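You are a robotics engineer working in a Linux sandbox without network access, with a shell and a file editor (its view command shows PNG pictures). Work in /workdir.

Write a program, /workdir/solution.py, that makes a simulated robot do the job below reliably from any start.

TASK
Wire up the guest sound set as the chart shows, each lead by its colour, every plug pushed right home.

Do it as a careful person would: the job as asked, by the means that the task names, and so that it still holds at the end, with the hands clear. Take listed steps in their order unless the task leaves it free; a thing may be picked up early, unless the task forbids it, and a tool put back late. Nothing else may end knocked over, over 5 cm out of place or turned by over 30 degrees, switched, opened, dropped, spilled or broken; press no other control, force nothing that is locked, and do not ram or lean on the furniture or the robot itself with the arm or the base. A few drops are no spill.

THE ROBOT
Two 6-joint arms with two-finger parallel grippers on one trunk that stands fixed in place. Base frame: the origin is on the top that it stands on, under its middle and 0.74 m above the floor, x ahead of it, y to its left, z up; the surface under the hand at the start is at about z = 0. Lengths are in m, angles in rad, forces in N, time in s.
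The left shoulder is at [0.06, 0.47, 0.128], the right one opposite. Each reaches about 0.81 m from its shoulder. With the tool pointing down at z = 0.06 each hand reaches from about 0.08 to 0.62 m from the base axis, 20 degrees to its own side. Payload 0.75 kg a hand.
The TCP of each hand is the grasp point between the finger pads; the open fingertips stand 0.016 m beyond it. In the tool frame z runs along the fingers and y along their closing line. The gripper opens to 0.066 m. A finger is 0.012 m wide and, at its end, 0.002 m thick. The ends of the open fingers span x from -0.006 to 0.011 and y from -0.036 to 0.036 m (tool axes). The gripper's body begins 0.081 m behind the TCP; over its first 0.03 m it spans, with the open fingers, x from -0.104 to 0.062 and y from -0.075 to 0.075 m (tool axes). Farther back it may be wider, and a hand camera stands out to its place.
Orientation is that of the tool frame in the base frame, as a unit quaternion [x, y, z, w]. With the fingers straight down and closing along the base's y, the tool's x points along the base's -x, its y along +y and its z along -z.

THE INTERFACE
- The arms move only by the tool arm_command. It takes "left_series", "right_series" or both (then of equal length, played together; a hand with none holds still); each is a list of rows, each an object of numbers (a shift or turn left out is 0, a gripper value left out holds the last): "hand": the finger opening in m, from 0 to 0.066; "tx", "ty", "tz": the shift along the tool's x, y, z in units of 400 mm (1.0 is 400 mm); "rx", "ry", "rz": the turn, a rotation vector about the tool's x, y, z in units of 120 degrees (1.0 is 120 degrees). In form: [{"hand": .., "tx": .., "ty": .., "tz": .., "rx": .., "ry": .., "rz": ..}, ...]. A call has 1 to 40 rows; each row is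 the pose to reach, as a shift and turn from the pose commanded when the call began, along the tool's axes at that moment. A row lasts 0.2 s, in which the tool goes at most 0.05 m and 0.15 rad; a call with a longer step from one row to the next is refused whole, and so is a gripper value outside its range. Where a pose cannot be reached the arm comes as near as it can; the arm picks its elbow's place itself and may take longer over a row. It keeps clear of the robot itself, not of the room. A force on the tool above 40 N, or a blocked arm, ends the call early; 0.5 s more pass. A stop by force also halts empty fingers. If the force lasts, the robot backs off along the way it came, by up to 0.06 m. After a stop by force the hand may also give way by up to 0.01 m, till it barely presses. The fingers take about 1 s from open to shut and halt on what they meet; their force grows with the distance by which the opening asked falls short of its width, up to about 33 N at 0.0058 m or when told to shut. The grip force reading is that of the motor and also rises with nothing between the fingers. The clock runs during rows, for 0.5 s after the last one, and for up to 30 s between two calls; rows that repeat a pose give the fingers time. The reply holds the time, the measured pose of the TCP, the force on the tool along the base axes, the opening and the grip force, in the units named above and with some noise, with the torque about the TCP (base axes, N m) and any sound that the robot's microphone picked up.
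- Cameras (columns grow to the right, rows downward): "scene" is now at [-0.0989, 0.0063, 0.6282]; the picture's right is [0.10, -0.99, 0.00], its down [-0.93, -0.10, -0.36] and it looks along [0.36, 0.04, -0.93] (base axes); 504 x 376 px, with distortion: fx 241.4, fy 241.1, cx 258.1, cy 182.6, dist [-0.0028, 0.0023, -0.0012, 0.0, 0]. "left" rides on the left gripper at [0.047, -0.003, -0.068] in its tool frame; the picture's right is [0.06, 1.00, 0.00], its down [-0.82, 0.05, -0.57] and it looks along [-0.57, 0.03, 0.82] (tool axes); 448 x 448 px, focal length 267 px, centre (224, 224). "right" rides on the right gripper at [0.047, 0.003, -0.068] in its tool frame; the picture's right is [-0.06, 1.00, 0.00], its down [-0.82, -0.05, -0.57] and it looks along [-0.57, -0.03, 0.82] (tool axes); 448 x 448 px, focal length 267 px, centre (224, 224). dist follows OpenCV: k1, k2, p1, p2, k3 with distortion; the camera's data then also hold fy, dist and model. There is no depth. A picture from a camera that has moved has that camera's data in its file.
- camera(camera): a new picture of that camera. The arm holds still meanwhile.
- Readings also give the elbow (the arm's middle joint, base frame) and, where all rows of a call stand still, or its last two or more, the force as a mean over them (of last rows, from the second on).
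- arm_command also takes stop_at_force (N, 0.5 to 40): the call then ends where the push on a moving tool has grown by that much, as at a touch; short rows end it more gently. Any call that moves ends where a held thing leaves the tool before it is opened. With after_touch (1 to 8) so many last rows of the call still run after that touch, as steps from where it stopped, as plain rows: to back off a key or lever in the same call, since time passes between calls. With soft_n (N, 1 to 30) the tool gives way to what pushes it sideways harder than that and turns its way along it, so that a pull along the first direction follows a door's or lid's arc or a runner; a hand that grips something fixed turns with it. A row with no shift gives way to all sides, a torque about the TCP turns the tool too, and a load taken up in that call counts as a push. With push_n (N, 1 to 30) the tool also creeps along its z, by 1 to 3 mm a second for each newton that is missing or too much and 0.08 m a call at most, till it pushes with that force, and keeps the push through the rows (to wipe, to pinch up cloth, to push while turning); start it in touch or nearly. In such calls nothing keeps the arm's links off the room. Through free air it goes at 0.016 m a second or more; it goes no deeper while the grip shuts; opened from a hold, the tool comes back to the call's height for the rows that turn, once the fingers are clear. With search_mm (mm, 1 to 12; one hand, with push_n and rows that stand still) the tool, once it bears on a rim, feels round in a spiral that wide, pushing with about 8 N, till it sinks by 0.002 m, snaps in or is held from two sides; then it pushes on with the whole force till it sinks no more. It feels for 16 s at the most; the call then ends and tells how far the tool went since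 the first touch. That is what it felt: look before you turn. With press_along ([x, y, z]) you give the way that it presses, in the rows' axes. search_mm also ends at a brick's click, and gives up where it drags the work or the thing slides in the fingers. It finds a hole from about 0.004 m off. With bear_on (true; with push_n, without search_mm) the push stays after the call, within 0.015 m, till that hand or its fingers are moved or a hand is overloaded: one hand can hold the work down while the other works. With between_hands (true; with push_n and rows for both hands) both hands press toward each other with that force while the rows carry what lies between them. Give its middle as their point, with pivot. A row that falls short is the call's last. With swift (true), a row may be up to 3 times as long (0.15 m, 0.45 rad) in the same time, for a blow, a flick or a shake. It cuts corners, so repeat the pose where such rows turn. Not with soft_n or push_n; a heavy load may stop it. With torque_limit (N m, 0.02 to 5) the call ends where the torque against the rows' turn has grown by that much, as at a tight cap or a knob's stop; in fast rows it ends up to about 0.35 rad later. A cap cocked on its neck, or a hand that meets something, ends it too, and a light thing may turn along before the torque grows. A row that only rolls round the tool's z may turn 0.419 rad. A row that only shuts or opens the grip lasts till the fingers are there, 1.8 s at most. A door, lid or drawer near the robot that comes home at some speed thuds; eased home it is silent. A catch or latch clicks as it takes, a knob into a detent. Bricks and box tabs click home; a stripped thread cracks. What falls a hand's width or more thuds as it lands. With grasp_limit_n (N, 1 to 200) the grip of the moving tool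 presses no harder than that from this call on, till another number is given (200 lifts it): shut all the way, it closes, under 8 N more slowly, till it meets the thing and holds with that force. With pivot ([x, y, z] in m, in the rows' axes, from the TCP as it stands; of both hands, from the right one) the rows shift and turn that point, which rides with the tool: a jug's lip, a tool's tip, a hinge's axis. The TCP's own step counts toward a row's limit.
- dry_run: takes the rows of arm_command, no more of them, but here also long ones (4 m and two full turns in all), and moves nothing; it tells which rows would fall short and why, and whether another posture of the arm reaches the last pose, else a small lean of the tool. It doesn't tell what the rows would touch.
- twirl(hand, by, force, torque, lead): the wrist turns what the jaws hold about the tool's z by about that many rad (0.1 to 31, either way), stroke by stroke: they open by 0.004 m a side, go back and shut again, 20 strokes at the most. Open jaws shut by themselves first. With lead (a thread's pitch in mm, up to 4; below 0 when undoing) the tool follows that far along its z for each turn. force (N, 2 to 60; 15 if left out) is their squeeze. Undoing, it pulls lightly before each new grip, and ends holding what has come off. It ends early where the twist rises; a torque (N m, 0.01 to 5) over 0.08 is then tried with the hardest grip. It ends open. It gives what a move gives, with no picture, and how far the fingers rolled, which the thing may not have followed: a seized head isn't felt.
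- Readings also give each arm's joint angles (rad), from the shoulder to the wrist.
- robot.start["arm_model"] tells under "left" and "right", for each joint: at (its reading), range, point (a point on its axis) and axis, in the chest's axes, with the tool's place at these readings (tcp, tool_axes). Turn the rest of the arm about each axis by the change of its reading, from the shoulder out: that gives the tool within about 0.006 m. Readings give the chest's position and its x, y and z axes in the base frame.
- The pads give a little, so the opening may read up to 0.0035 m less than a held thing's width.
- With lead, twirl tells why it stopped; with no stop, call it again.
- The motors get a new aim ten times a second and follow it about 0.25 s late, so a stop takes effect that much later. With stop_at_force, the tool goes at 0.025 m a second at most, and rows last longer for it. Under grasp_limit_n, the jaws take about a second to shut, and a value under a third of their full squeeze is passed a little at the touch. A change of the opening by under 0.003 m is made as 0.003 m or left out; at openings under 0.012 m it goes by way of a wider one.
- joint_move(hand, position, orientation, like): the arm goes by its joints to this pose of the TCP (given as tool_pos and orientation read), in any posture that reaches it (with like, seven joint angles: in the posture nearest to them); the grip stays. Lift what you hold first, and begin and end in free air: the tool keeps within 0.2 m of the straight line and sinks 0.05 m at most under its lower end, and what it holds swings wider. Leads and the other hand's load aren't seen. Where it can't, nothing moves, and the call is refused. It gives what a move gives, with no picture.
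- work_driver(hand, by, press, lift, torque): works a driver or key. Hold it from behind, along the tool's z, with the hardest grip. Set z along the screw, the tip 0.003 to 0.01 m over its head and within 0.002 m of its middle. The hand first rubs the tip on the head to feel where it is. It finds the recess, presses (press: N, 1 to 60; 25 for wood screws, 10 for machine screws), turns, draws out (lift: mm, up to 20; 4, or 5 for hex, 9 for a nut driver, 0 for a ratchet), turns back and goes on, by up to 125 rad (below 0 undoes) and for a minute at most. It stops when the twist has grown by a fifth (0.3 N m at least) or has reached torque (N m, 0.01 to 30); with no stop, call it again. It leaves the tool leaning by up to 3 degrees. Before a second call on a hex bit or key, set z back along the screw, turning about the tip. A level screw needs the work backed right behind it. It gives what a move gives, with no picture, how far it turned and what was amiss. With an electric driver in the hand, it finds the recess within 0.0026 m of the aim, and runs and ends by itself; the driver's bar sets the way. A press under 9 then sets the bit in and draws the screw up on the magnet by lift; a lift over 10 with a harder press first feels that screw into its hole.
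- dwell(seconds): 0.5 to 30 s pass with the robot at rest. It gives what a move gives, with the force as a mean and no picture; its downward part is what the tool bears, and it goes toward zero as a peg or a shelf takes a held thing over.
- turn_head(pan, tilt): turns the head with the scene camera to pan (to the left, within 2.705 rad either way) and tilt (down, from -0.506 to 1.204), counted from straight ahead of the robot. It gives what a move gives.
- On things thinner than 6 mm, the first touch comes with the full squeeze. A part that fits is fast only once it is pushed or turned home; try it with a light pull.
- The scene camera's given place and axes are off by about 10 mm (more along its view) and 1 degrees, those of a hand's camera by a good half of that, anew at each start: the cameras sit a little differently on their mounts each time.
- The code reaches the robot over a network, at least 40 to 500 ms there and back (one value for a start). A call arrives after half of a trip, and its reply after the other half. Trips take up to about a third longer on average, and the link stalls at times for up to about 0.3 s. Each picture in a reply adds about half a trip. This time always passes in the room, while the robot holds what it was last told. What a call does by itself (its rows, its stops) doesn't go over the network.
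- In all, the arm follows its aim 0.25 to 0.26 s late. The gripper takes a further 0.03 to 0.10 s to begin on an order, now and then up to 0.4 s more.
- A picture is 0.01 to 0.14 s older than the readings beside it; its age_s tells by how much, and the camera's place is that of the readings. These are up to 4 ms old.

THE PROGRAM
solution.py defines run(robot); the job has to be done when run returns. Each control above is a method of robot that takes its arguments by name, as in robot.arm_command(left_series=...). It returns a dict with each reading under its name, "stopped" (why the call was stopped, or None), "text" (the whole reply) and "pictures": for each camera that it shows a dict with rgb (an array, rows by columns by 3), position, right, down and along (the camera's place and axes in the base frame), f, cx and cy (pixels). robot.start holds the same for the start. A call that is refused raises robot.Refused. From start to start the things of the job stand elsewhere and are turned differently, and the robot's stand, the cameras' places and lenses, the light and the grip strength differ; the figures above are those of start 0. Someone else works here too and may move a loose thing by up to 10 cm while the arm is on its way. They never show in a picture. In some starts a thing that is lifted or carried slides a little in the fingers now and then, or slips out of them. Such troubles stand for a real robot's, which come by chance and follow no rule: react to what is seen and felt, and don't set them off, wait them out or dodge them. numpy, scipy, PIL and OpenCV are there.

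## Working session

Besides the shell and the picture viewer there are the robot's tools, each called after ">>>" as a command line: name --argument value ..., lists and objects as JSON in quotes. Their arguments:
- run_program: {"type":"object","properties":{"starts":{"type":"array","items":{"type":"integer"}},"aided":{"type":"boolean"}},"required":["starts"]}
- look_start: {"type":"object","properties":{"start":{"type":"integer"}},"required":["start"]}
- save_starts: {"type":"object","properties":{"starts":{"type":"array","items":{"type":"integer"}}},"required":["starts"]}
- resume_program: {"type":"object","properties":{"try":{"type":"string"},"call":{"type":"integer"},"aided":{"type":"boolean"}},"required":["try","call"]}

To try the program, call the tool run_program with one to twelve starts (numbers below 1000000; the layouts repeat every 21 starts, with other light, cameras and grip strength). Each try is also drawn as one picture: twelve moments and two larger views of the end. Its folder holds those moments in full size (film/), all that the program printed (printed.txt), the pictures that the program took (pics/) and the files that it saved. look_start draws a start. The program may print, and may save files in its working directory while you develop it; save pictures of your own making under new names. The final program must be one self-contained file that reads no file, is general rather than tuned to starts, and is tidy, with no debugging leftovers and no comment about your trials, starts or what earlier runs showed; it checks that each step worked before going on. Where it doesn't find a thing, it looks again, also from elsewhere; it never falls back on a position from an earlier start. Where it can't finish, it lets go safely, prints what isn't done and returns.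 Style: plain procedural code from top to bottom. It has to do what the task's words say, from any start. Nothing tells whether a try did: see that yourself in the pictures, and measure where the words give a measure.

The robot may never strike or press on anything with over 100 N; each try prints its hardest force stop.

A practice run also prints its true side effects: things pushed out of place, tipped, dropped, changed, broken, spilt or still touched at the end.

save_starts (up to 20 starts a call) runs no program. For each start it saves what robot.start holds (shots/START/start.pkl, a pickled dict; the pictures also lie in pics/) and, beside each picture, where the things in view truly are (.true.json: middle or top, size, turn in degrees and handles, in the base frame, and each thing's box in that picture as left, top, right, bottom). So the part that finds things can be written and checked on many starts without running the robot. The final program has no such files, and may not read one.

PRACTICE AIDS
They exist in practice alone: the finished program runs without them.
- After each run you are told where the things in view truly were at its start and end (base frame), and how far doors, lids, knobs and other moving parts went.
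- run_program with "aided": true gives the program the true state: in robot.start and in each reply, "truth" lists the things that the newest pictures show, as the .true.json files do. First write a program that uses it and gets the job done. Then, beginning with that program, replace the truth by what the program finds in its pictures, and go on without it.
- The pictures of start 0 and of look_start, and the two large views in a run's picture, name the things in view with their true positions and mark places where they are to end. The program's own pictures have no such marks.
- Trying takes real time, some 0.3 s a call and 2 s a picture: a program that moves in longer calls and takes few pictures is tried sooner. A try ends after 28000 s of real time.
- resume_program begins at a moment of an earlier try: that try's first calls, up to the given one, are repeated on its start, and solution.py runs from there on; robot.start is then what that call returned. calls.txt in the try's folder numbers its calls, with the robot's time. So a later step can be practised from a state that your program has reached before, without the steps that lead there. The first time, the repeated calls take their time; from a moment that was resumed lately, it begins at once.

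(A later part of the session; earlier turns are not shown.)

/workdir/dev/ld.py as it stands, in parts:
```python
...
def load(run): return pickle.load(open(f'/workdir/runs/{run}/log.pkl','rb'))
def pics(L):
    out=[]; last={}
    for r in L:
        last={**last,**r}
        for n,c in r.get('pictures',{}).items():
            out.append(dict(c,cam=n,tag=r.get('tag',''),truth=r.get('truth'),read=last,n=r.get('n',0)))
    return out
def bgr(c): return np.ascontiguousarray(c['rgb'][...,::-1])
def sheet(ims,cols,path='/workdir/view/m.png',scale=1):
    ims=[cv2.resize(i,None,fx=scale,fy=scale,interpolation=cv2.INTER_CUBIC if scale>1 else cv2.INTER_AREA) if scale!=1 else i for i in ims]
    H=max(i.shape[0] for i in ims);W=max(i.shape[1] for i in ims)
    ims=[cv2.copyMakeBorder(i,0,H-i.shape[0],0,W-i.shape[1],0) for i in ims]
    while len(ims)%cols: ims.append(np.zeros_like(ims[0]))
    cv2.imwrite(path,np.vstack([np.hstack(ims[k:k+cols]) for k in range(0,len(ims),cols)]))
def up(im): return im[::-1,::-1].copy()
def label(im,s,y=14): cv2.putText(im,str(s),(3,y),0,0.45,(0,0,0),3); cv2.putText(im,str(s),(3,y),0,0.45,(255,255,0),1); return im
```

```bash
cd /workdir && ls -la . src dev runs && cat src/00_head.py src/10_motion.py
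```

```text
.:
total 52
drwxr-xr-x  9 agent agent 4096 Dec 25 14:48 .
drwxr-xr-x 22 root  root  4096 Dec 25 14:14 ..
drwxr-xr-x  2 agent agent 4096 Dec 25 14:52 dev
drwxr-xr-x  2 agent agent 4096 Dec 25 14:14 pics
drwxr-xr-x 12 agent agent 4096 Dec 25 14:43 runs
drwxr-xr-x 22 agent agent 4096 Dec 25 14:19 shots
-rw-r--r--  1 agent agent 8888 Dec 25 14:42 solution.py
drwxr-xr-x  2 agent agent 4096 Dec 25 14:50 src
drwxr-xr-x  3 agent agent 4096 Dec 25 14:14 start0
drwxr-xr-x  2 agent agent 4096 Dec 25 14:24 view

dev:
total 124
drwxr-xr-x 2 agent agent  4096 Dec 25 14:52 .
drwxr-xr-x 9 agent agent  4096 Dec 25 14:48 ..
-rw-r--r-- 1 agent agent  1632 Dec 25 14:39 an1.py
-rw-r--r-- 1 agent agent  1198 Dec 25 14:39 an2.py
-rw-r--r-- 1 agent agent   499 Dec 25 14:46 an3.py
-rw-r--r-- 1 agent agent  1063 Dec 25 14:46 an4.py
-rw-r--r-- 1 agent agent   672 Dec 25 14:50 base.py
-rw-r--r-- 1 agent agent  6836 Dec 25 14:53 boxcal.py
-rw-r--r-- 1 agent agent   957 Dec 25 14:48 fing.py
-rw-r--r-- 1 agent agent  3189 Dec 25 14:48 fing2.py
-rw-r--r-- 1 agent agent   902 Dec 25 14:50 fing3.py
-rw-r--r-- 1 agent agent   968 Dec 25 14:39 kin.py
-rw-r--r-- 1 agent agent  1075 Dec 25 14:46 ld.py
-rw-r--r-- 1 agent agent   624 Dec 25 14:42 logger.py
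-rw-r--r-- 1 agent agent   824 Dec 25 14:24 mont.py
-rw-r--r-- 1 agent agent  2192 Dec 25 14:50 mounts.pkl
-rw-r--r-- 1 agent agent  1556 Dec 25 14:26 pnp0.py
-rw-r--r-- 1 agent agent 18793 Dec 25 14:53 poses.pkl
-rw-r--r-- 1 agent agent   867 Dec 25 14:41 rect0.py
-rw-r--r-- 1 agent agent  1009 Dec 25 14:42 t_ik.py
-rw-r--r-- 1 agent agent   930 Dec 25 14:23 x1.py
-rw-r--r-- 1 agent agent  1386 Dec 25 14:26 x2.py
-rw-r--r-- 1 agent agent   721 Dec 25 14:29 x3.py
-rw-r--r-- 1 agent agent  1708 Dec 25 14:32 x4.py
-rw-r--r-- 1 agent agent  2244 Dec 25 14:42 x5.py
-rw-r--r-- 1 agent agent  1584 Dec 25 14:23 x_common.py

runs:
total 48
drwxr-xr-x 12 agent agent 4096 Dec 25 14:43 .
drwxr-xr-x  9 agent agent 4096 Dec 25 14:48 ..
drwxr-xr-x  3 agent agent 4096 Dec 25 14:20 002_start1
drwxr-xr-x  4 agent agent 4096 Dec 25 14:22 003_start0
drwxr-xr-x  4 agent agent 4096 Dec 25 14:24 004_start0
drwxr-xr-x  4 agent agent 4096 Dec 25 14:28 005_start0
drwxr-xr-x  4 agent agent 4096 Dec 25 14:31 006_start0
drwxr-xr-x  4 agent agent 4096 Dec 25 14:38 007_start0
drwxr-xr-x  4 agent agent 4096 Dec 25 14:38 007_start7
drwxr-xr-x  4 agent agent 4096 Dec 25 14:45 008_start12
drwxr-xr-x  4 agent agent 4096 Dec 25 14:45 008_start4
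drwxr-xr-x  4 agent agent 4096 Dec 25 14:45 008_start9

src:
total 32
drwxr-xr-x 2 agent agent 4096 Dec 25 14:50 .
drwxr-xr-x 9 agent agent 4096 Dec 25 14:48 ..
-rw-r--r-- 1 agent agent  522 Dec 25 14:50 00_head.py
-rw-r--r-- 1 agent agent 5612 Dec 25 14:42 10_motion.py
-rw-r--r-- 1 agent agent 6283 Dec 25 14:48 20_edges.py
-rw-r--r-- 1 agent agent 2250 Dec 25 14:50 30_fingers.py
"""Wires up the guest sound set: four leads, eight plugs, each steered home by the hand's camera."""

from types import SimpleNamespace

import cv2
import numpy as np
from scipy.spatial.transform import Rotation

UP = np.array([0.0, 0.0, 1.0])
JOINTS = [0, 1, 3, 4, 5, 6]
DEAD_BAND = np.array([0.0058, 0.0090, 0.0068, 0.0026, 0.0017, 0.0056])
FINGER = np.array([[-0.0161, 0.0046, -0.03], [0.0007, 0.0, 0.016], [0.011, 0.0, 0.016], [0.0181, 0.0171, -0.02]])


class Trouble(Exception):
    """A step did not work out."""


# ---------------------------------------------------------------- arms

def turn(vector):
    return cv2.Rodrigues(np.asarray(vector, float))[0]


def turn_of(matrix):
    return Rotation.from_matrix(matrix).as_rotvec()


def unit(vector):
    return vector / np.linalg.norm(vector, axis=-1, keepdims=True)


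def level(heading):
    return np.array([np.cos(heading), np.sin(heading), 0.0])


def heading_of(vector):
    return np.arctan2(vector[1], vector[0])


def wrap(angle):
    return (angle + np.pi) % (2 * np.pi) - np.pi


def tool_axes(heading, tilt, lean=0.0):
    """Fingers down, tipped forward by tilt; lean moves the wrist to the right of the heading."""
    ahead, side = level(heading), level(heading + np.pi / 2)
    z = np.sin(tilt) * ahead - np.cos(tilt) * UP
    return turn(ahead * lean) @ np.column_stack([np.cross(side, z), side, z])


def new_arm(bot, name):
    model, chest = bot.robot.start["arm_model"][name], np.array(bot.robot.start["chest position"])
    return SimpleNamespace(
        name=name, side=1 if name == "left" else -1, slack=np.zeros(6), camera=None,
        at=np.array(model["at"])[JOINTS], range=np.array(model["range"])[JOINTS],
        point=np.array(model["point"])[JOINTS] + chest, axis=unit(np.array(model["axis"])[JOINTS]),
        tcp=np.array(model["tcp"]) + chest,
        axes=Rotation.from_matrix(np.array(model["tool_axes"]).T).as_matrix())


def note(bot, reply):
    """Keeps the readings of a reply."""
    for arm in bot.arms.values():
        if arm.name + "_tool_pos" in reply:
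            arm.q = np.array(reply[arm.name + "_joint angles"])[JOINTS]
            arm.p = np.array(reply[arm.name + "_tool_pos"])
            arm.R = Rotation.from_quat(reply[arm.name + "_orientation"]).as_matrix()
            arm.gap = reply[arm.name + "_finger_gap"]
            arm.force = np.array(reply[arm.name + "_contact_force"])
    return reply


def forward(arm, q):
    """Tool place, tool axes, Jacobian and the joints' places at these joint angles."""
    R, t = np.eye(3), np.zeros(3)
    axes, points = np.empty((6, 3)), np.empty((6, 3))
    for i in range(6):
        axes[i], points[i] = R @ arm.axis[i], R @ arm.point[i] + t
        step = turn(axes[i] * (q[i] - arm.at[i]))
        R, t = step @ R, step @ (t - points[i]) + points[i]
    p = R @ arm.tcp + t
    return p, R @ arm.axes, np.vstack([np.cross(axes, p - points).T, axes.T]), points


def inverse(arm, p, R, q):
    """Joint angles near q for a pose, or None."""
    q = q.copy()
    for _ in range(30):
        here, axes, jacobian, _ = forward(arm, q)
        miss = np.r_[p - here, turn_of(R @ axes.T)]
        if np.abs(miss).max() < 2e-5:
            return q if np.all((q > arm.range[:, 0] + 0.02) & (q < arm.range[:, 1] - 0.02)) else None
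        step = np.linalg.solve(jacobian.T @ jacobian + 1e-6 * np.eye(6), jacobian.T @ miss)
        q += step / max(1.0, np.abs(step).max() / 0.4)
    return None


def sag(arm, q):
    """How far the motors' aims must lie off the joint angles to bear the arm's weight."""
    _, _, jacobian, points = forward(arm, q)
    axes = jacobian[3:].T
    lever = lambda joint, place: np.cross(axes[joint], place - points[joint])[2]
    hand = points[5]
    return np.array([0.0, 0.045 * lever(1, (points[2] + 2 * hand) / 3), 0.028 * lever(2, hand), 0.0, 0.0, 0.0])


def joint_path(arm, poses, step=0.035, q=None):
    """Joint angles, one set a row, along straight lines through the poses; None if out of reach."""
    q = arm.q if q is None else q
    p0, R0 = forward(arm, q)[:2]
    path = []
    for p, R in poses:
        swing = turn_of(R @ R0.T)
        count = int(max(1, np.ceil(np.linalg.norm(p - p0) / step), np.ceil(np.linalg.norm(swing) / 0.11)))
        for k in range(1, count + 1):
            last, q = q, inverse(arm, p0 + (p - p0) * k / count, turn(swing * k / count) @ R0, q)
            if q is None or np.abs(q - last).max() > 0.7:
                return None
            path.append(q)
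        p0, R0 = p, R
    return path


def row_to(origin, pose, grip):
    shift = origin[1].T @ (pose[0] - origin[0]) / 0.4
    swing = turn_of(origin[1].T @ pose[1]) / np.radians(120)
    row = dict(zip(("tx", "ty", "tz", "rx", "ry", "rz"), map(float, np.r_[shift, swing])))
    return row if grip is None else {**row, "hand": float(grip)}


def follow(bot, arm, path, grip=None, **options):
    """Plays a joint path. Each joint's aim leads it by the dead band of its friction."""
    reply = None
    for first in range(0, len(path), 18):
        before = q = arm.q
        slack = arm.slack.copy()
        origin = forward(arm, q + slack + sag(arm, q))[:2]
        rows = []
        for goal in path[first:first + 18]:
            moves = np.abs(goal - q) > 0.0006
            slack[moves] = (DEAD_BAND * np.sign(goal - q))[moves]
            q = goal
            rows.append(row_to(origin, forward(arm, q + slack + sag(arm, q))[:2], grip))
        reply = note(bot, bot.robot.arm_command(**{arm.name + "_series": rows + rows[-1:]}, **options))
        stuck = np.abs(arm.q - before) < 0.0008
        arm.slack = np.clip(slack + np.where(stuck, q - arm.q, 0.0), -DEAD_BAND, DEAD_BAND)
        if reply["stopped"]:
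            break
    return reply


def move(bot, arm, poses, grip=None, step=0.035, **options):
    path = joint_path(arm, poses, step)
    if path is None:
        raise Trouble("a pose is out of the %s arm's reach" % arm.name)
    return follow(bot, arm, path, grip, **options)


def set_grip(bot, arm, opening):
    return note(bot, bot.robot.arm_command(**{arm.name + "_series": [{"hand": float(opening)}]}))
```

```bash
cd /workdir && cat src/20_edges.py src/30_fingers.py
```

```text
# ---------------------------------------------------------------- pictures

def make_view(picture):
    """A picture with its camera's place: R holds the picture's right, down and viewing direction."""
    rgb = picture["rgb"].astype(np.float32)
    axes = np.column_stack([picture["right"], picture["down"], picture["along"]])
    return SimpleNamespace(rgb=rgb, smooth=cv2.GaussianBlur(rgb, (0, 0), 0.7), f=picture["f"],
                           centre=np.array([picture["cx"], picture["cy"]]) - 0.5,
                           p=np.array(picture["position"], float), R=Rotation.from_matrix(axes).as_matrix())


def pixels(view, points):
    """Where points, given in the camera's own frame, show in the picture."""
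    return points[..., :2] / np.maximum(points[..., 2:], 1e-3) * view.f + view.centre


def sample(image, uv):
    uv = uv.astype(np.float32)
    return cv2.remap(image, uv[..., 0], uv[..., 1], cv2.INTER_LINEAR, borderMode=cv2.BORDER_REPLICATE)


def in_picture(view, uv, border=2):
    rows, columns = view.rgb.shape[:2]
    return np.all((uv > border) & (uv < np.array([columns, rows]) - 1 - border), axis=-1)


def find_edges(image, uv, normals, reach, signed):
    """Offset (px) and strength of the best edge on each normal; signed edges fall along it."""
    steps = np.arange(-reach - 1.5, reach + 1.51, 0.5)
    along = normals[:, ::-1] * [1, -1]
    line = uv[:, None] + steps[:, None] * normals[:, None]
    profile = sum(sample(image, line + k * along[:, None]) for k in (-1.0, 0.0, 1.0)) / 3
    fall = (profile[:, :-2] - profile[:, 2:]).reshape(len(uv), len(steps) - 2, -1)
    slope = np.maximum(fall.sum(2), 0) if signed else np.linalg.norm(fall, axis=2)
    peak = (slope[:, 1:-1] >= slope[:, :-2]) & (slope[:, 1:-1] > slope[:, 2:])
    score = peak * slope[:, 1:-1] * np.exp(-0.5 * (steps[2:-2] / (0.8 * reach + 0.5)) ** 2)
    k, n = score.argmax(1), np.arange(len(uv))
    a, b, c = slope[n, k], slope[n, k + 1], slope[n, k + 2]
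    return steps[k + 2] + 0.25 * (a - c) / np.minimum(a - 2 * b + c, -1e-6), np.where(score[n, k] > 0, b, 0.0)


def fit_outline(view, outline, groups, start, prior, reaches, hidden=None):
    """Moves a model's parameters till its outline lies on the picture's edges.

    outline(x) gives, for each group, points and outward normals in the camera's frame and which of them
    count; a group is (image, signed, least edge strength, pixel noise). prior(x) gives further residuals.
    Returns the parameters, their covariance and each group's (points on an edge, points in view).
    """
    x = np.array(start, float)
    for reach in reaches:
        marks, support = [], []
        for (points, normals, valid), (image, signed, least, noise) in zip(outline(x), groups):
            uv = pixels(view, points)
            normal = unit(pixels(view, points + 1e-4 * normals) - uv + 1e-12)
            valid = valid & in_picture(view, uv) & (points[:, 2] > 0.02)
            if hidden is not None:
                valid &= sample(hidden, uv[None])[0] < 0.01
            offset, strength = find_edges(image, uv, normal, reach, signed)
            weight = valid * np.clip(strength / least - 0.5, 0, 1)
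            marks.append((uv + offset[:, None] * normal, normal, weight, np.full(len(uv), noise)))
            support.append((int(np.sum((weight > 0.3) & (np.abs(offset) < 0.5 + noise))), int(valid.sum())))
        goal, normal, weight, noise = (np.concatenate(part) for part in zip(*marks))

        def residuals(y):
            uv = pixels(view, np.concatenate([part[0] for part in outline(y)]))
            return np.r_[((uv - goal) * normal).sum(1) / noise, prior(y)]

        miss = residuals(x)
        jacobian = np.column_stack([(residuals(x + 1e-6 * e) - miss) / 1e-6 for e in np.eye(len(x))])
        step = np.zeros(len(x))
        for _ in range(5):
            rest = (miss + jacobian @ step)[:len(goal)] * noise
            w = np.r_[weight / (1 + (rest / (0.3 * reach + 0.2)) ** 2) ** 2, np.ones(len(miss) - len(goal))]
            information = jacobian.T @ (jacobian * w[:, None])
            step = -np.linalg.solve(information, jacobian.T @ (w * miss))
        x += step
    return x, np.linalg.inv(information), support


def straight_edge(a, b, outward, count):
    """Points from a to b (camera frame) with the normals that show them as an outline."""
    points = a + (b - a) * ((np.arange(count) + 0.5) / count)[:, None]
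    normal = unit(np.cross(a, b))
    return points, np.tile(normal * np.sign(normal @ outward), (count, 1)), np.ones(count, bool)


def joined(parts):
    return tuple(np.concatenate(part) for part in zip(*parts))


def circle(centre, u, v, radius, count):
    """A circle in the plane of u and v; its normals lie square to it as the camera sees it."""
    angle = np.arange(count)[:, None] * 2 * np.pi / count
    radial = np.cos(angle) * u + np.sin(angle) * v
    points = centre + radius * radial
    normals = unit(np.cross(points, np.cos(angle) * v - np.sin(angle) * u))
    return points, normals * np.sign((normals * radial).sum(1))[:, None], np.ones(count, bool)


def rounded_box(R, t, low, high, radius, spacing):
    """The silhouette of a box with rounded edges whose frame is R, t in the camera's frame."""
    low, high, eye, parts = np.add(low, radius), np.subtract(high, radius), -R.T @ t, []
    for axis in range(3):
        i, j = (axis + 1) % 3, (axis + 2) % 3
        count = max(2, int((high[axis] - low[axis]) / spacing))
        for si in (-1, 1):
            for sj in (-1, 1):
                points, normal = np.empty((count, 3)), np.zeros(3)
                points[:, axis] = low[axis] + (high[axis] - low[axis]) * (np.arange(count) + 0.5) / count
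                points[:, i], points[:, j] = (high if si > 0 else low)[i], (high if sj > 0 else low)[j]
                a, b = si * (eye[i] - points[0, i]), sj * (eye[j] - points[0, j])
                angle = np.arctan2(b, a) + np.sign(a - b) * np.arccos(min(1.0, radius / np.hypot(a, b)))
                normal[i], normal[j] = si * np.cos(angle), sj * np.sin(angle)
                seen = np.cos(angle) > 0.02 and np.sin(angle) > 0.02
                parts.append(((points + radius * normal) @ R.T + t, np.tile(R @ normal, (count, 1)), np.full(count, seen)))
    return joined(parts)


# ---------------------------------------------------------------- the hand's camera and fingers

def finger_corners(mount, gap, side):
    """A finger's outline, from its far edge round the tip to its near ridge, in the camera's frame."""
    return ((FINGER + [0, gap / 2, 0]) * [1, side, 1] - mount[0]) @ mount[1]


def finger_outline(mount, gap):
    parts = []
    for side in (1, -1):
        far, toe, heel, near = finger_corners(mount, gap, side)
        outward = -(far + near)
        parts += [straight_edge(far, 0.97 * toe + 0.03 * far, outward, 14),
                  straight_edge(0.88 * toe + 0.12 * heel, 0.12 * toe + 0.88 * heel, outward, 6),
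                  straight_edge(0.97 * heel + 0.03 * near, near, outward, 14)]
    return joined(parts)


def finger_mask(view, mount, gap, margin=3):
    mask = np.zeros(view.rgb.shape[:2], np.uint8)
    for side in (1, -1):
        far, toe, heel, near = pixels(view, finger_corners(mount, gap, side))
        far, near = toe + 900 * unit(far - toe), heel + 900 * unit(near - heel)
        cv2.fillPoly(mask, [np.round([far, toe, heel, near, far + near - toe]).astype(np.int32)], 1)
    return cv2.dilate(mask, np.ones((2 * margin + 1,) * 2, np.uint8)).astype(np.float32)


def fit_mount(view, given, gap):
    """The camera's true place and axes in the tool frame, from the outline of the dark fingers; or None."""
    dark = -np.sqrt(view.smooth.mean(2))
    points, normals, _ = finger_outline(given, gap)
    normal = unit(pixels(view, points + 1e-4 * normals) - pixels(view, points))
    grid = np.stack(np.meshgrid(*[np.arange(-0.016, 0.0161, 0.0016)] * 3), -1).reshape(-1, 3)
    uv = pixels(view, points - (grid @ given[1])[:, None])
    contrast = np.clip(sample(dark, uv - 4 * normal) - sample(dark, uv + 4 * normal), -1, 3) * in_picture(view, uv)
    mount_of = lambda x: (given[0] + x[3:], given[1] @ turn(x[:3]))
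    x, _, support = fit_outline(view, lambda x: [finger_outline(mount_of(x), gap)], [(dark, True, 0.4, 0.6)],
                                np.r_[0, 0, 0, grid[contrast.sum(1).argmax()]],
                                lambda x: x / np.repeat([0.007, 0.005], 3), (7, 5, 3, 2, 2))
    return mount_of(x) if support[0][0] > 0.6 * support[0][1] > 20 else None
```

```bash
cd /workdir && cat dev/logger.py dev/ld.py dev/base.py dev/boxcal.py dev/x5.py
```

```text
import pickle, time, traceback
np.set_printoptions(precision=4, suppress=True, linewidth=200)
LOG=[]
class Spy:
    def __init__(s,robot):
        s._r=robot; s.Refused=robot.Refused; s.truth=robot.start.get('truth'); s.n=0
        s.start={k:v for k,v in robot.start.items() if k!='truth'}; LOG.append(dict(robot.start,call='start'))
    def __getattr__(s,name):
        def f(**kw):
            s.n+=1
            r=getattr(s._r,name)(**kw); LOG.append(dict(r,call=name,args=kw,n=s.n))
            if 'truth' in r: s.truth=r['truth']
            return r
        return f
def dump(): pickle.dump(LOG,open('log.pkl','wb'))
import pickle,cv2,numpy as np,glob
def load(run): return pickle.load(open(f'/workdir/runs/{run}/log.pkl','rb'))
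def pics(L):
    out=[]; last={}
    for r in L:
        last={**last,**r}
        for n,c in r.get('pictures',{}).items():
            out.append(dict(c,cam=n,tag=r.get('tag',''),truth=r.get('truth'),read=last,n=r.get('n',0)))
    return out
def bgr(c): return np.ascontiguousarray(c['rgb'][...,::-1])
def sheet(ims,cols,path='/workdir/view/m.png',scale=1):
    ims=[cv2.resize(i,None,fx=scale,fy=scale,interpolation=cv2.INTER_CUBIC if scale>1 else cv2.INTER_AREA) if scale!=1 else i for i in ims]
    H=max(i.shape[0] for i in ims);W=max(i.shape[1] for i in ims)
    ims=[cv2.copyMakeBorder(i,0,H-i.shape[0],0,W-i.shape[1],0) for i in ims]
    while len(ims)%cols: ims.append(np.zeros_like(ims[0]))
    cv2.imwrite(path,np.vstack([np.hstack(ims[k:k+cols]) for k in range(0,len(ims),cols)]))
def up(im): return im[::-1,::-1].copy()
def label(im,s,y=14): cv2.putText(im,str(s),(3,y),0,0.45,(0,0,0),3); cv2.putText(im,str(s),(3,y),0,0.45,(255,255,0),1); return im
import sys,glob; sys.path.insert(0,'/workdir/dev')
from ld import *
exec(''.join(open(f).read() for f in sorted(glob.glob('/workdir/src/[0-9]*.py'))))
from scipy.optimize import least_squares
np.set_printoptions(precision=2,suppress=True,linewidth=200)
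def draw(im,view,part,col=(0,255,255),sc=1):
    pts,_,valid=part
    for u in pixels(view,pts[valid]):
        if np.all(np.abs(u)<2000): cv2.circle(im,(int(round((u[0]+.5)*sc*16-8)),int(round((u[1]+.5)*sc*16-8))),12,col,-1,cv2.LINE_AA,4)
    return im
def fakebot(L):
    bot=SimpleNamespace(robot=SimpleNamespace(start=L[0]),arms={}); bot.arms={n:new_arm(bot,n) for n in('left','right')}; note(bot,L[0]); return bot
exec(open('/workdir/dev/base.py').read())
M=pickle.load(open('dev/mounts.pkl','rb'))
NAMES=['jingle player','mic preamp','audio interface','headphone amp','field recorder']
W=dict(zip(NAMES,[.11,.09,.24,.09,.11]))
# globals: h x5, sockz x5, ring r x5, corner r, spacing, holes(3.5,6.35), slot w,h
g=np.array([.060,.062,.066,.062,.060]+[.030]*5+[.0096,.0102,.0104,.0100,.0101]+[.004,.030,.002,.0035,.0065,.0026,.085,.1])
E0={('4','l'):(-3,1.5,1.2),('4','r'):(.5,3,-2),('12','l'):(1.9,-.9,-4.3),('12','r'):(.3,-1.8,1.6),('9','l'):(4.6,-3.3,-4.3),('9','r'):(1.8,.9,-1.4)}
KIND=dict(zip(NAMES,[[0],[1],[0,1,1,2],[1],[2]]))
def outl(g,name,R,t):
    i=NAMES.index(name); w=W[name]
    sil=rounded_box(R,t,[0,-w/2,0],[.1,w/2,g[i]],g[15],0.006) if False else rb(R,t,w,g[i],g[15],g[22])
    rings=[];holes=[]
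    ks=KIND[name]
    for j,k in enumerate(ks):
        c=t+R@[0,([g[21],g[16],-g[16],-g[21]][j] if len(ks)>1 else 0),g[5+i]]
        rings.append(circle(c,R[:,1],R[:,2],g[10+i],28))
        if k<2: holes.append(circle(c,R[:,1],R[:,2],g[17+k],12))
        else:
            a,b=g[19]*R[:,1],g[20]*R[:,2]
            holes+=[straight_edge(c+s*b-.85*a,c+s*b+.85*a,s*b,6) for s in(1,-1)]+[straight_edge(c+s*a-.6*b,c+s*a+.6*b,s*a,2) for s in(1,-1)]
    return [sil,joined(rings),joined(holes)]
def rb(R,t,w,h,r,dp):
    low,high,eye,parts=np.array([r,-w/2+r,r]),np.array([dp-r,w/2-r,h-r]),-R.T@t,[]
    for axis in range(3):
        i,j=(axis+1)%3,(axis+2)%3; count=[12,int(w/0.006),10][axis]
        for si in(-1,1):
            for sj in(-1,1):
                points,normal=np.empty((count,3)),np.zeros(3)
                points[:,axis]=low[axis]+(high[axis]-low[axis])*(np.arange(count)+.5)/count
                points[:,i],points[:,j]=(high if si>0 else low)[i],(high if sj>0 else low)[j]
                a,b=si*(eye[i]-points[0,i]),sj*(eye[j]-points[0,j])
                angle=np.arctan2(b,a)+np.sign(a-b)*np.arccos(min(1,r/np.hypot(a,b)))
                normal[i],normal[j]=si*np.cos(angle),sj*np.sin(angle)
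                parts.append(((points+r*normal)@R.T+t,np.tile(R@normal,(count,1)),np.full(count,np.cos(angle)>.02 and np.sin(angle)>.02)))
    return joined(parts)
def ring_search(view,R,c,hid,half=0.028):
    light=np.sqrt(view.smooth.mean(2)); best=(-9,None); step=0.0005; n=int((half+0.013)/step)
    a=np.arange(-n,n+1)*step; k=np.arange(-26,27)*step; KX,KY=np.meshgrid(k,k); rr=np.hypot(KX,KY)+1e-9
    w=np.exp(-.5*((rr-.0103)/.0004)**2); w/=w.sum()
    for s in np.exp(np.arange(-0.21,0.211,0.03)):
        P=c*s+a[None,:,None]*R[:,1]+a[:,None,None]*R[:,2]; uv=pixels(view,P)
        im=cv2.GaussianBlur(sample(light,uv),(0,0),0.8); ok=(sample(hid,uv)<0.01)*in_picture(view,uv)
        gx,gy=cv2.Sobel(im,-1,1,0)/8,cv2.Sobel(im,-1,0,1)/8; m=np.hypot(gx,gy)+0.06
        sc=-(cv2.filter2D(gx/m*ok,-1,w*KX/rr)+cv2.filter2D(gy/m*ok,-1,w*KY/rr))[26:-26,26:-26]
        i,j=np.unravel_index(sc.argmax(),sc.shape)
        if sc[i,j]>best[0]: best=(sc[i,j],P[i+26,j+26])
    return best
def groups(view):
    light=view.smooth.mean(2); return [(view.smooth,False,9,1.0),(light,True,5,0.5),(-light,True,8,0.7)]
if __name__=='__main__':
  D=[];ims=[];OUT=[]
  for run in ('008_start4','008_start12','008_start9'):
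    cnt={}
    for c in pics(load(run)):
        if not c['tag'].startswith('box'): continue
        name=c['tag'].split(' ',1)[1]; h=c['cam']; view=make_view(c); tt=[x for x in c['truth'] if x['name']==name]
        if not tt: continue
        t=tt[0]; H=np.radians(t['yaw']+90); Rw=turn(UP*H); tw=np.array(t['centre'])*[1,1,0]-0.05*level(H)
        Rt=Rotation.from_quat(c['read'][h+'_orientation']).as_matrix(); pt=np.array(c['read'][h+'_tool_pos']); m=M[run,h]
        Rc,pc=Rt@m[1],pt+Rt@m[0]; E=turn(np.radians(E0[run[9:],h[0]])); R0=(E@Rc).T@Rw; t0=(E@Rc).T@(tw-pt-E@Rt@m[0]); hid=finger_mask(view,m,c['read'][h+'_finger_gap'])
        n=len(KIND[name]); socks=[np.array([0,([g[21],g[16],-g[16],-g[21]][j] if n>1 else 0),0.03]) for j in range(n)]; s=min(socks,key=lambda s:abs((t0+R0@s)[0]))
        sc,cen=ring_search(view,R0,t0+R0@s,hid)
        pose=lambda x,R0=R0,cen=cen,s=s:(R0@turn(x[:3]),cen+x[3:]-R0@turn(x[:3])@s)
        G=groups(view); best=None
        for dp in(-.02,0,.02):
          for dz in(-.04,0,.04):
            x,cov,sup=fit_outline(view,lambda x:outl(g,name,*pose(x)),G,np.r_[0,dp,0,cen*dz],lambda x:x/[.02,.02,.02,.003,.003,.01],(7,5,3,2,2),hid)
            if best is None or sum(s[0] for s in sup)>best[0]: best=(sum(s[0] for s in sup),x)
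        x=best[1]
        D.append(dict(run=run,c=c,name=name,view=view,hid=hid,pose=pose,x=x,Rw=Rw,tw=tw,Rc=Rc,pc=pc,m=m,sc=sc))
  for it in range(5):
    MM=[]
    for d in D:
        ms=[]
        for (pts,nr,valid),(im,sg,least,noise) in zip(outl(g,d['name'],*d['pose'](d['x'])),groups(d['view'])):
            v=d['view']; uv=pixels(v,pts); n=unit(pixels(v,pts+1e-4*nr)-uv+1e-12); off,st=find_edges(im,uv,n,[3,3,3,2,2,2,2][it],sg)
            ms.append((uv+off[:,None]*n,n,valid*in_picture(v,uv)*(sample(d['hid'],uv[None])[0]<.01)*np.clip(st/least-.5,0,1)/noise))
        MM.append(joined(ms))
    def r1(g,x,k):
        d=D[k]; goal,n,w=MM[k]; return ((pixels(d['view'],np.concatenate([p[0] for p in outl(g,d['name'],*d['pose'](x))]))-goal)*n).sum(1)*w
    for gn in range(3):
        A=np.eye(len(g))/0.003**2; b=np.zeros(len(g)); keep=[]
        for k,d in enumerate(D):
            r=r1(g,d['x'],k); Jg=np.column_stack([(r1(g+1e-6*e,d['x'],k)-r)/1e-6 for e in np.eye(len(g))]); Jx=np.column_stack([(r1(g,d['x']+1e-6*e,k)-r)/1e-6 for e in np.eye(6)])
            w=1/(1+(r/1.0)**2); Hx=np.linalg.inv(Jx.T@(Jx*w[:,None])+np.eye(6)); B=Jg.T@(Jx*w[:,None]); bx=Jx.T@(w*r)
            A+=Jg.T@(Jg*w[:,None])-B@Hx@B.T; b+=Jg.T@(w*r)-B@Hx@bx; keep.append((Hx,B,bx))
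        dg=-np.linalg.solve(A,b); g=g+dg
        for d,(Hx,B,bx) in zip(D,keep): d['x']=d['x']-Hx@(bx+B.T@dg)
    print(g*1000)
  for k,d in enumerate(D):
    R,t=d['pose'](d['x']); Rc=d['Rw']@R.T; pc=d['tw']-Rc@t; Rt=Rc@d['m'][1].T; pt=pc-Rt@d['m'][0]; r=r1(g,d['x'],k); r=r[r!=0]
    OUT.append(dict(run=d['run'],h=d['c']['cam'],tag=d['c']['tag'],q=np.array(d['c']['read'][d['c']['cam']+'_joint angles'])[JOINTS],Rt=Rt,pt=pt,n=len(r),med=np.median(np.abs(r)),tw=d['tw'],name=d['name']))
    print(d['run'][4:],d['c']['cam'][0],d['c']['tag'][:14],'sc %.2f'%d['sc'],'rot',np.degrees(turn_of(Rc@d['Rc'].T)),'tcp',(pt-d['c']['read'][d['c']['cam']+'_tool_pos'])*1000,'med %.2f n %d'%(np.median(np.abs(r)),len(r)))
    im=cv2.resize(np.clip(255*(bgr(d['c'])/255)**.7,0,255).astype('u1'),None,fx=2.1,fy=2.1,interpolation=cv2.INTER_CUBIC)
    for p,col in zip(outl(g,d['name'],R,t),[(0,255,255),(0,0,255),(0,255,0)]): draw(im,d['view'],p,col,2.1)
    ims.append(up(im)[220:680])
  sheet([ims[i] for i in (18,19,24,27,32,34)],2)
  pickle.dump(OUT,open('dev/poses.pkl','wb'))
def run(robot):
    try: main(Spy(robot))
    finally: dump()
def main(robot):
    bot=SimpleNamespace(robot=robot,arms={})
    bot.arms={n:new_arm(bot,n) for n in('left','right')}; note(bot,robot.start)
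    T=np.radians(25)
    def go(arm,p,R,grip=None,tag=None,via=[]):
        p=np.array(p,float)
        try: move(bot,arm,via+[(p,R)],grip)
        except Trouble as e: print(e,tag); return False
        LOG[-1]['goal']=(arm.name,p,R)
        if tag: robot.camera(camera=arm.name); LOG[-1]['tag']=tag
        return True
    for a in bot.arms.values(): go(a,[0.30,0.42*a.side,0.26],tool_axes(0,0))
    robot.turn_head(pan=1.0,tilt=0.9); robot.camera(camera='scene'); LOG[-1]['tag']='wall'
    robot.turn_head(pan=0.0,tilt=1.08); robot.camera(camera='scene'); LOG[-1]['tag']='scene'
    tr=robot.truth
    for a in bot.arms.values():
        R=tool_axes(-0.3*a.side,0.0)
        for g in (0.066,0.034,0.016): go(a,[0.2,0.2*a.side,0.14],R,g,'fingers')
        for col in (('red','yellow') if a.side>0 else ('blue','purple')):
            t=[x for x in tr if x['name']==col+' plug'][0]; H=np.radians(t['yaw']+90); c=np.array(t['centre'])-0.008*level(H)
            go(a,c+[0,0,0.15],tool_axes(H,0.1),0.066,'high '+col)
            go(a,c+[0,0,0.07],tool_axes(H,T),0.05,'mid '+col)
            go(a,c+[0,0,0.042],tool_axes(H,T),0.034,'low '+col)
            go(a,c+[0,0,0.13],tool_axes(H,T),0.066)
        for name,offs in ((('audio interface',[0.085,0.03]),('mic preamp',[0]),('jingle player',[0])) if a.side>0 else (('audio interface',[-0.03,-0.085]),('headphone amp',[0]),('field recorder',[0]))):
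            ts=[x for x in tr if x['name']==name]
            if not ts:
                ts=[x for x in robot.truth if x['name']==name]
                if not ts: print('no',name); continue
            t=ts[0]; H=np.radians(t['yaw']+90)
            for o in offs:
                s=np.array(t['centre'])*[1,1,0]-0.05*level(H)+o*level(H+np.pi/2)
                go(a,s-0.07*level(H)+[0,0,0.13],tool_axes(H,0.2),0.066,'boxhigh '+name)
                go(a,s-0.055*level(H)+[0,0,0.055],tool_axes(H,T),0.066,'boxlow '+name)
                go(a,s-0.07*level(H)+[0,0,0.11],tool_axes(H,T),0.066)
        go(a,[0.30,0.42*a.side,0.26],tool_axes(0,0))
```

```bash
cd /workdir && cat > dev/v1.py <<'E'
exec(open('/workdir/dev/base.py').read())
P=pics(load('008_start4'))
print([(i,p['cam'][0],p['tag']) for i,p in enumerate(P)])
sel=[p for p in P if p['tag']=='scene']+[p for p in P if p['tag'] in('high red','mid red','low red','high yellow','low yellow')]
sheet([label(bgr(p) if p['cam']=='scene' else up(bgr(p)),p['tag']) for p in sel],3)
E
python3 dev/v1.py; cat shots/4/*.true.json | head -60; ls shots/4
```

```text
[(0, 's', ''), (1, 'r', ''), (2, 'l', ''), (3, 's', 'wall'), (4, 's', 'scene'), (5, 'l', 'fingers'), (6, 'l', 'fingers'), (7, 'l', 'fingers'), (8, 'l', 'high red'), (9, 'l', 'mid red'), (10, 'l', 'low red'), (11, 'l', 'high yellow'), (12, 'l', 'mid yellow'), (13, 'l', 'low yellow'), (14, 'l', 'boxhigh audio interface'), (15, 'l', 'boxlow audio interface'), (16, 'l', 'boxhigh audio interface'), (17, 'l', 'boxlow audio interface'), (18, 'l', 'boxhigh mic preamp'), (19, 'l', 'boxlow mic preamp'), (20, 'l', 'boxhigh jingle player'), (21, 'l', 'boxlow jingle player'), (22, 'r', 'fingers'), (23, 'r', 'fingers'), (24, 'r', 'fingers'), (25, 'r', 'high blue'), (26, 'r', 'mid blue'), (27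, 'r', 'low blue'), (28, 'r', 'high purple'), (29, 'r', 'mid purple'), (30, 'r', 'low purple'), (31, 'r', 'boxhigh audio interface'), (32, 'r', 'boxlow audio interface'), (33, 'r', 'boxhigh audio interface'), (34, 'r', 'boxlow audio interface'), (35, 'r', 'boxhigh headphone amp'), (36, 'r', 'boxlow headphone amp'), (37, 'r', 'boxhigh field recorder'), (38, 'r', 'boxlow field recorder')]
pics
start.pklcat: 'shots/4/*.true.json': No such file or directory
```

View /workdir/view/m.png

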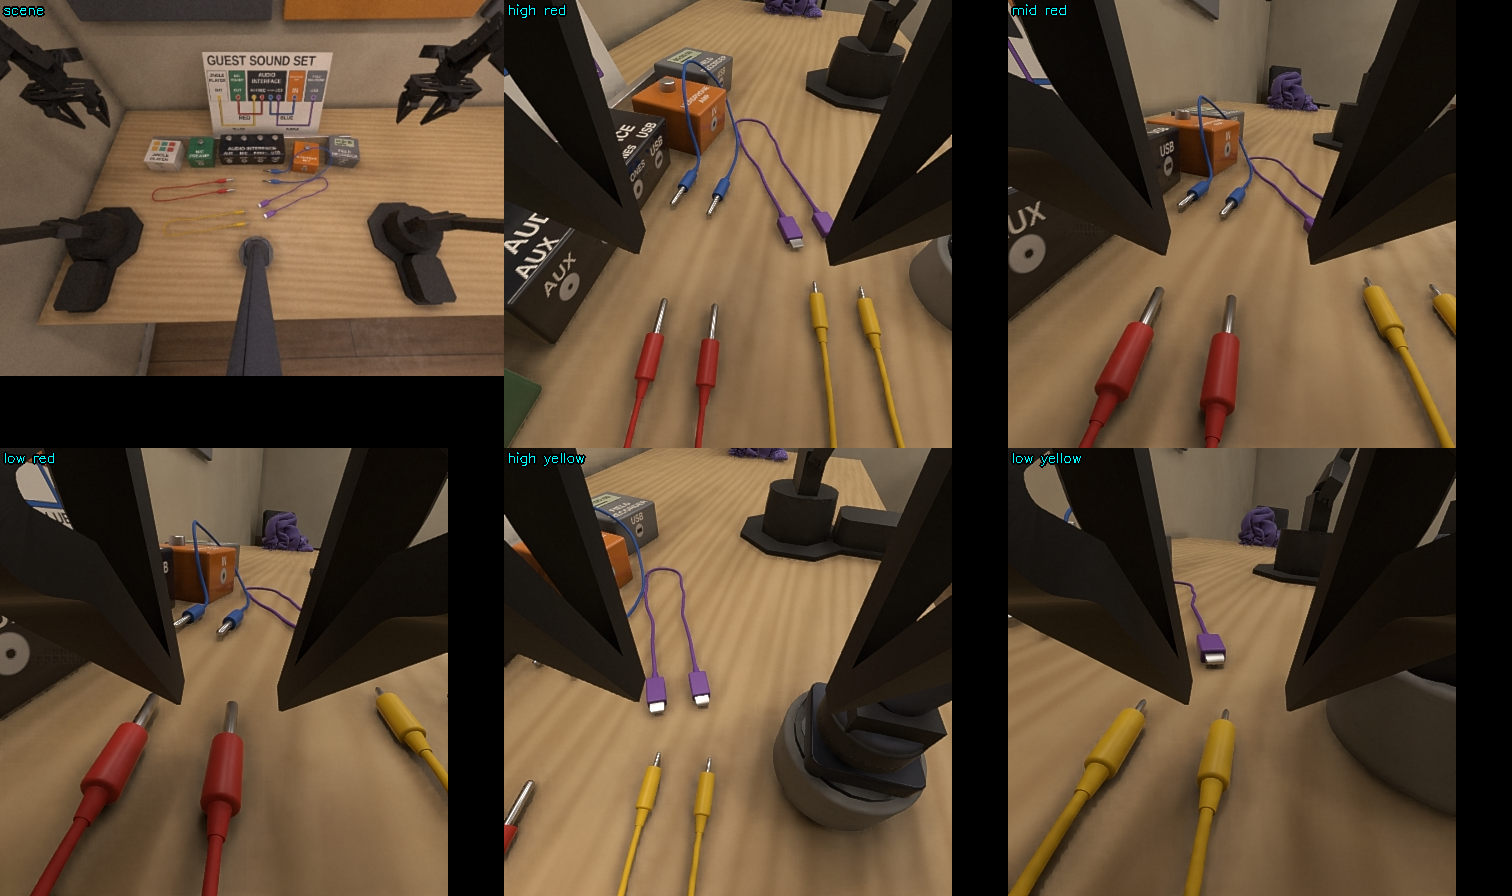

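```bash
cd /workdir && cat > dev/v1.py <<'E'
exec(open('/workdir/dev/base.py').read())
P=pics(load('008_start9'))
sel=[p for p in P if p['tag'] in('low red','low yellow','low blue','low purple')]
print([x for x in sel[0]['truth'] if 'plug' in x['name'] or 'lead' in x['name']])
ims=[cv2.resize(up(bgr(p))[200:440,130:330],None,fx=2.2,fy=2.2,interpolation=cv2.INTER_CUBIC) for p in sel]
P=pics(load('005_start0'))
print([(i,p['cam'],p['tag'],p['n']) for i,p in enumerate(P)])
ims+=[cv2.resize(up(bgr(p))[130:370,130:330],None,fx=2.2,fy=2.2,interpolation=cv2.INTER_CUBIC) for p in P[-4:]]
sheet(ims,4)
E
python3 dev/v1.py
```

```text
[{'name': 'yellow lead', 'centre': [0.204, 0.333, 0.003], 'corners': [[0.178, 0.216, 0.006], [0.221, 0.215, 0.006], [0.227, 0.431, 0.002], [0.191, 0.435, 0.002]], 'top_z': 0.007}, {'name': 'yellow plug', 'centre': [0.177, 0.191, 0.006], 'size': [0.012, 0.012, 0.054], 'yaw': 178.0, 'tilt': 90, 'foot_top_z': [0.0, 0.012]}, {'name': 'yellow plug', 'centre': [0.219, 0.19, 0.006], 'size': [0.012, 0.012, 0.054], 'yaw': 175.0, 'tilt': 89, 'foot_top_z': [0.0, 0.013]}, {'name': 'red lead', 'centre': [0.249, 0.237, 0.004], 'corners': [[0.206, 0.33, 0.004], [0.266, 0.12, 0.007], [0.301, 0.131, 0.007], [0.235, 0.341, 0.007]], 'top_z': 0.007}, {'name': 'red plug', 'centre': [0.275, 0.088, 0.007], 'size': [0.014, 0.014, 0.07], 'yaw': -163.0, 'tilt': 90, 'foot_top_z': [-0.001, 0.015]}, {'name': 'red plug', 'centre': [0.314, 0.101, 0.007], 'size': [0.014, 0.014, 0.07], 'yaw': -157.0, 'tilt': 90, 'foot_top_z': [-0.001, 0.015]}, {'name': 'blue lead', 'centre': [0.29, -0.211, 0.003], 'corners': [[0.256, -0.307, 0.002], [0.293, -0.309, 0.002], [0.328, -0.098, 0.007], [0.286, -0.092, 0.007]], 'top_z': 0.007}, {'name': 'blue plug', 'centre': [0.291, -0.059, 0.007], 'size':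 [0.014, 0.014, 0.07], 'yaw': -8.0, 'tilt': 90, 'foot_top_z': [0.0, 0.014]}, {'name': 'blue plug', 'centre': [0.333, -0.065, 0.007], 'size': [0.014, 0.014, 0.07], 'yaw': -8.0, 'tilt': 90, 'foot_top_z': [0.0, 0.014]}, {'name': 'purple lead', 'centre': [0.124, -0.144, 0.003], 'corners': [[0.082, -0.234, 0.002], [0.113, -0.245, 0.002], [0.174, -0.035, 0.006], [0.133, -0.025, 0.006]], 'top_z': 0.006}, {'name': 'purple plug', 'centre': [0.139, -0.003, 0.006], 'size': [0.018, 0.011, 0.049], 'yaw': -15.0, 'tilt': 90, 'foot_top_z': [0.0, 0.011]}, {'name': 'purple plug', 'centre': [0.179, -0.014, 0.006], 'size': [0.018, 0.011, 0.049], 'yaw': -14.0, 'tilt': 90, 'foot_top_z': [0.0, 0.011]}]
[(0, 'scene', '', 0), (1, 'right', '', 0), (2, 'left', '', 0), (3, 'left', '', 0), (4, 'left', '', 0), (5, 'left', '', 0), (6, 'left', '', 0), (7, 'left', '', 0), (8, 'left', '', 0), (9, 'scene', '', 0), (10, 'left', '', 0), (11, 'left', '', 0), (12, 'left', '', 0), (13, 'left', '', 0)]
```

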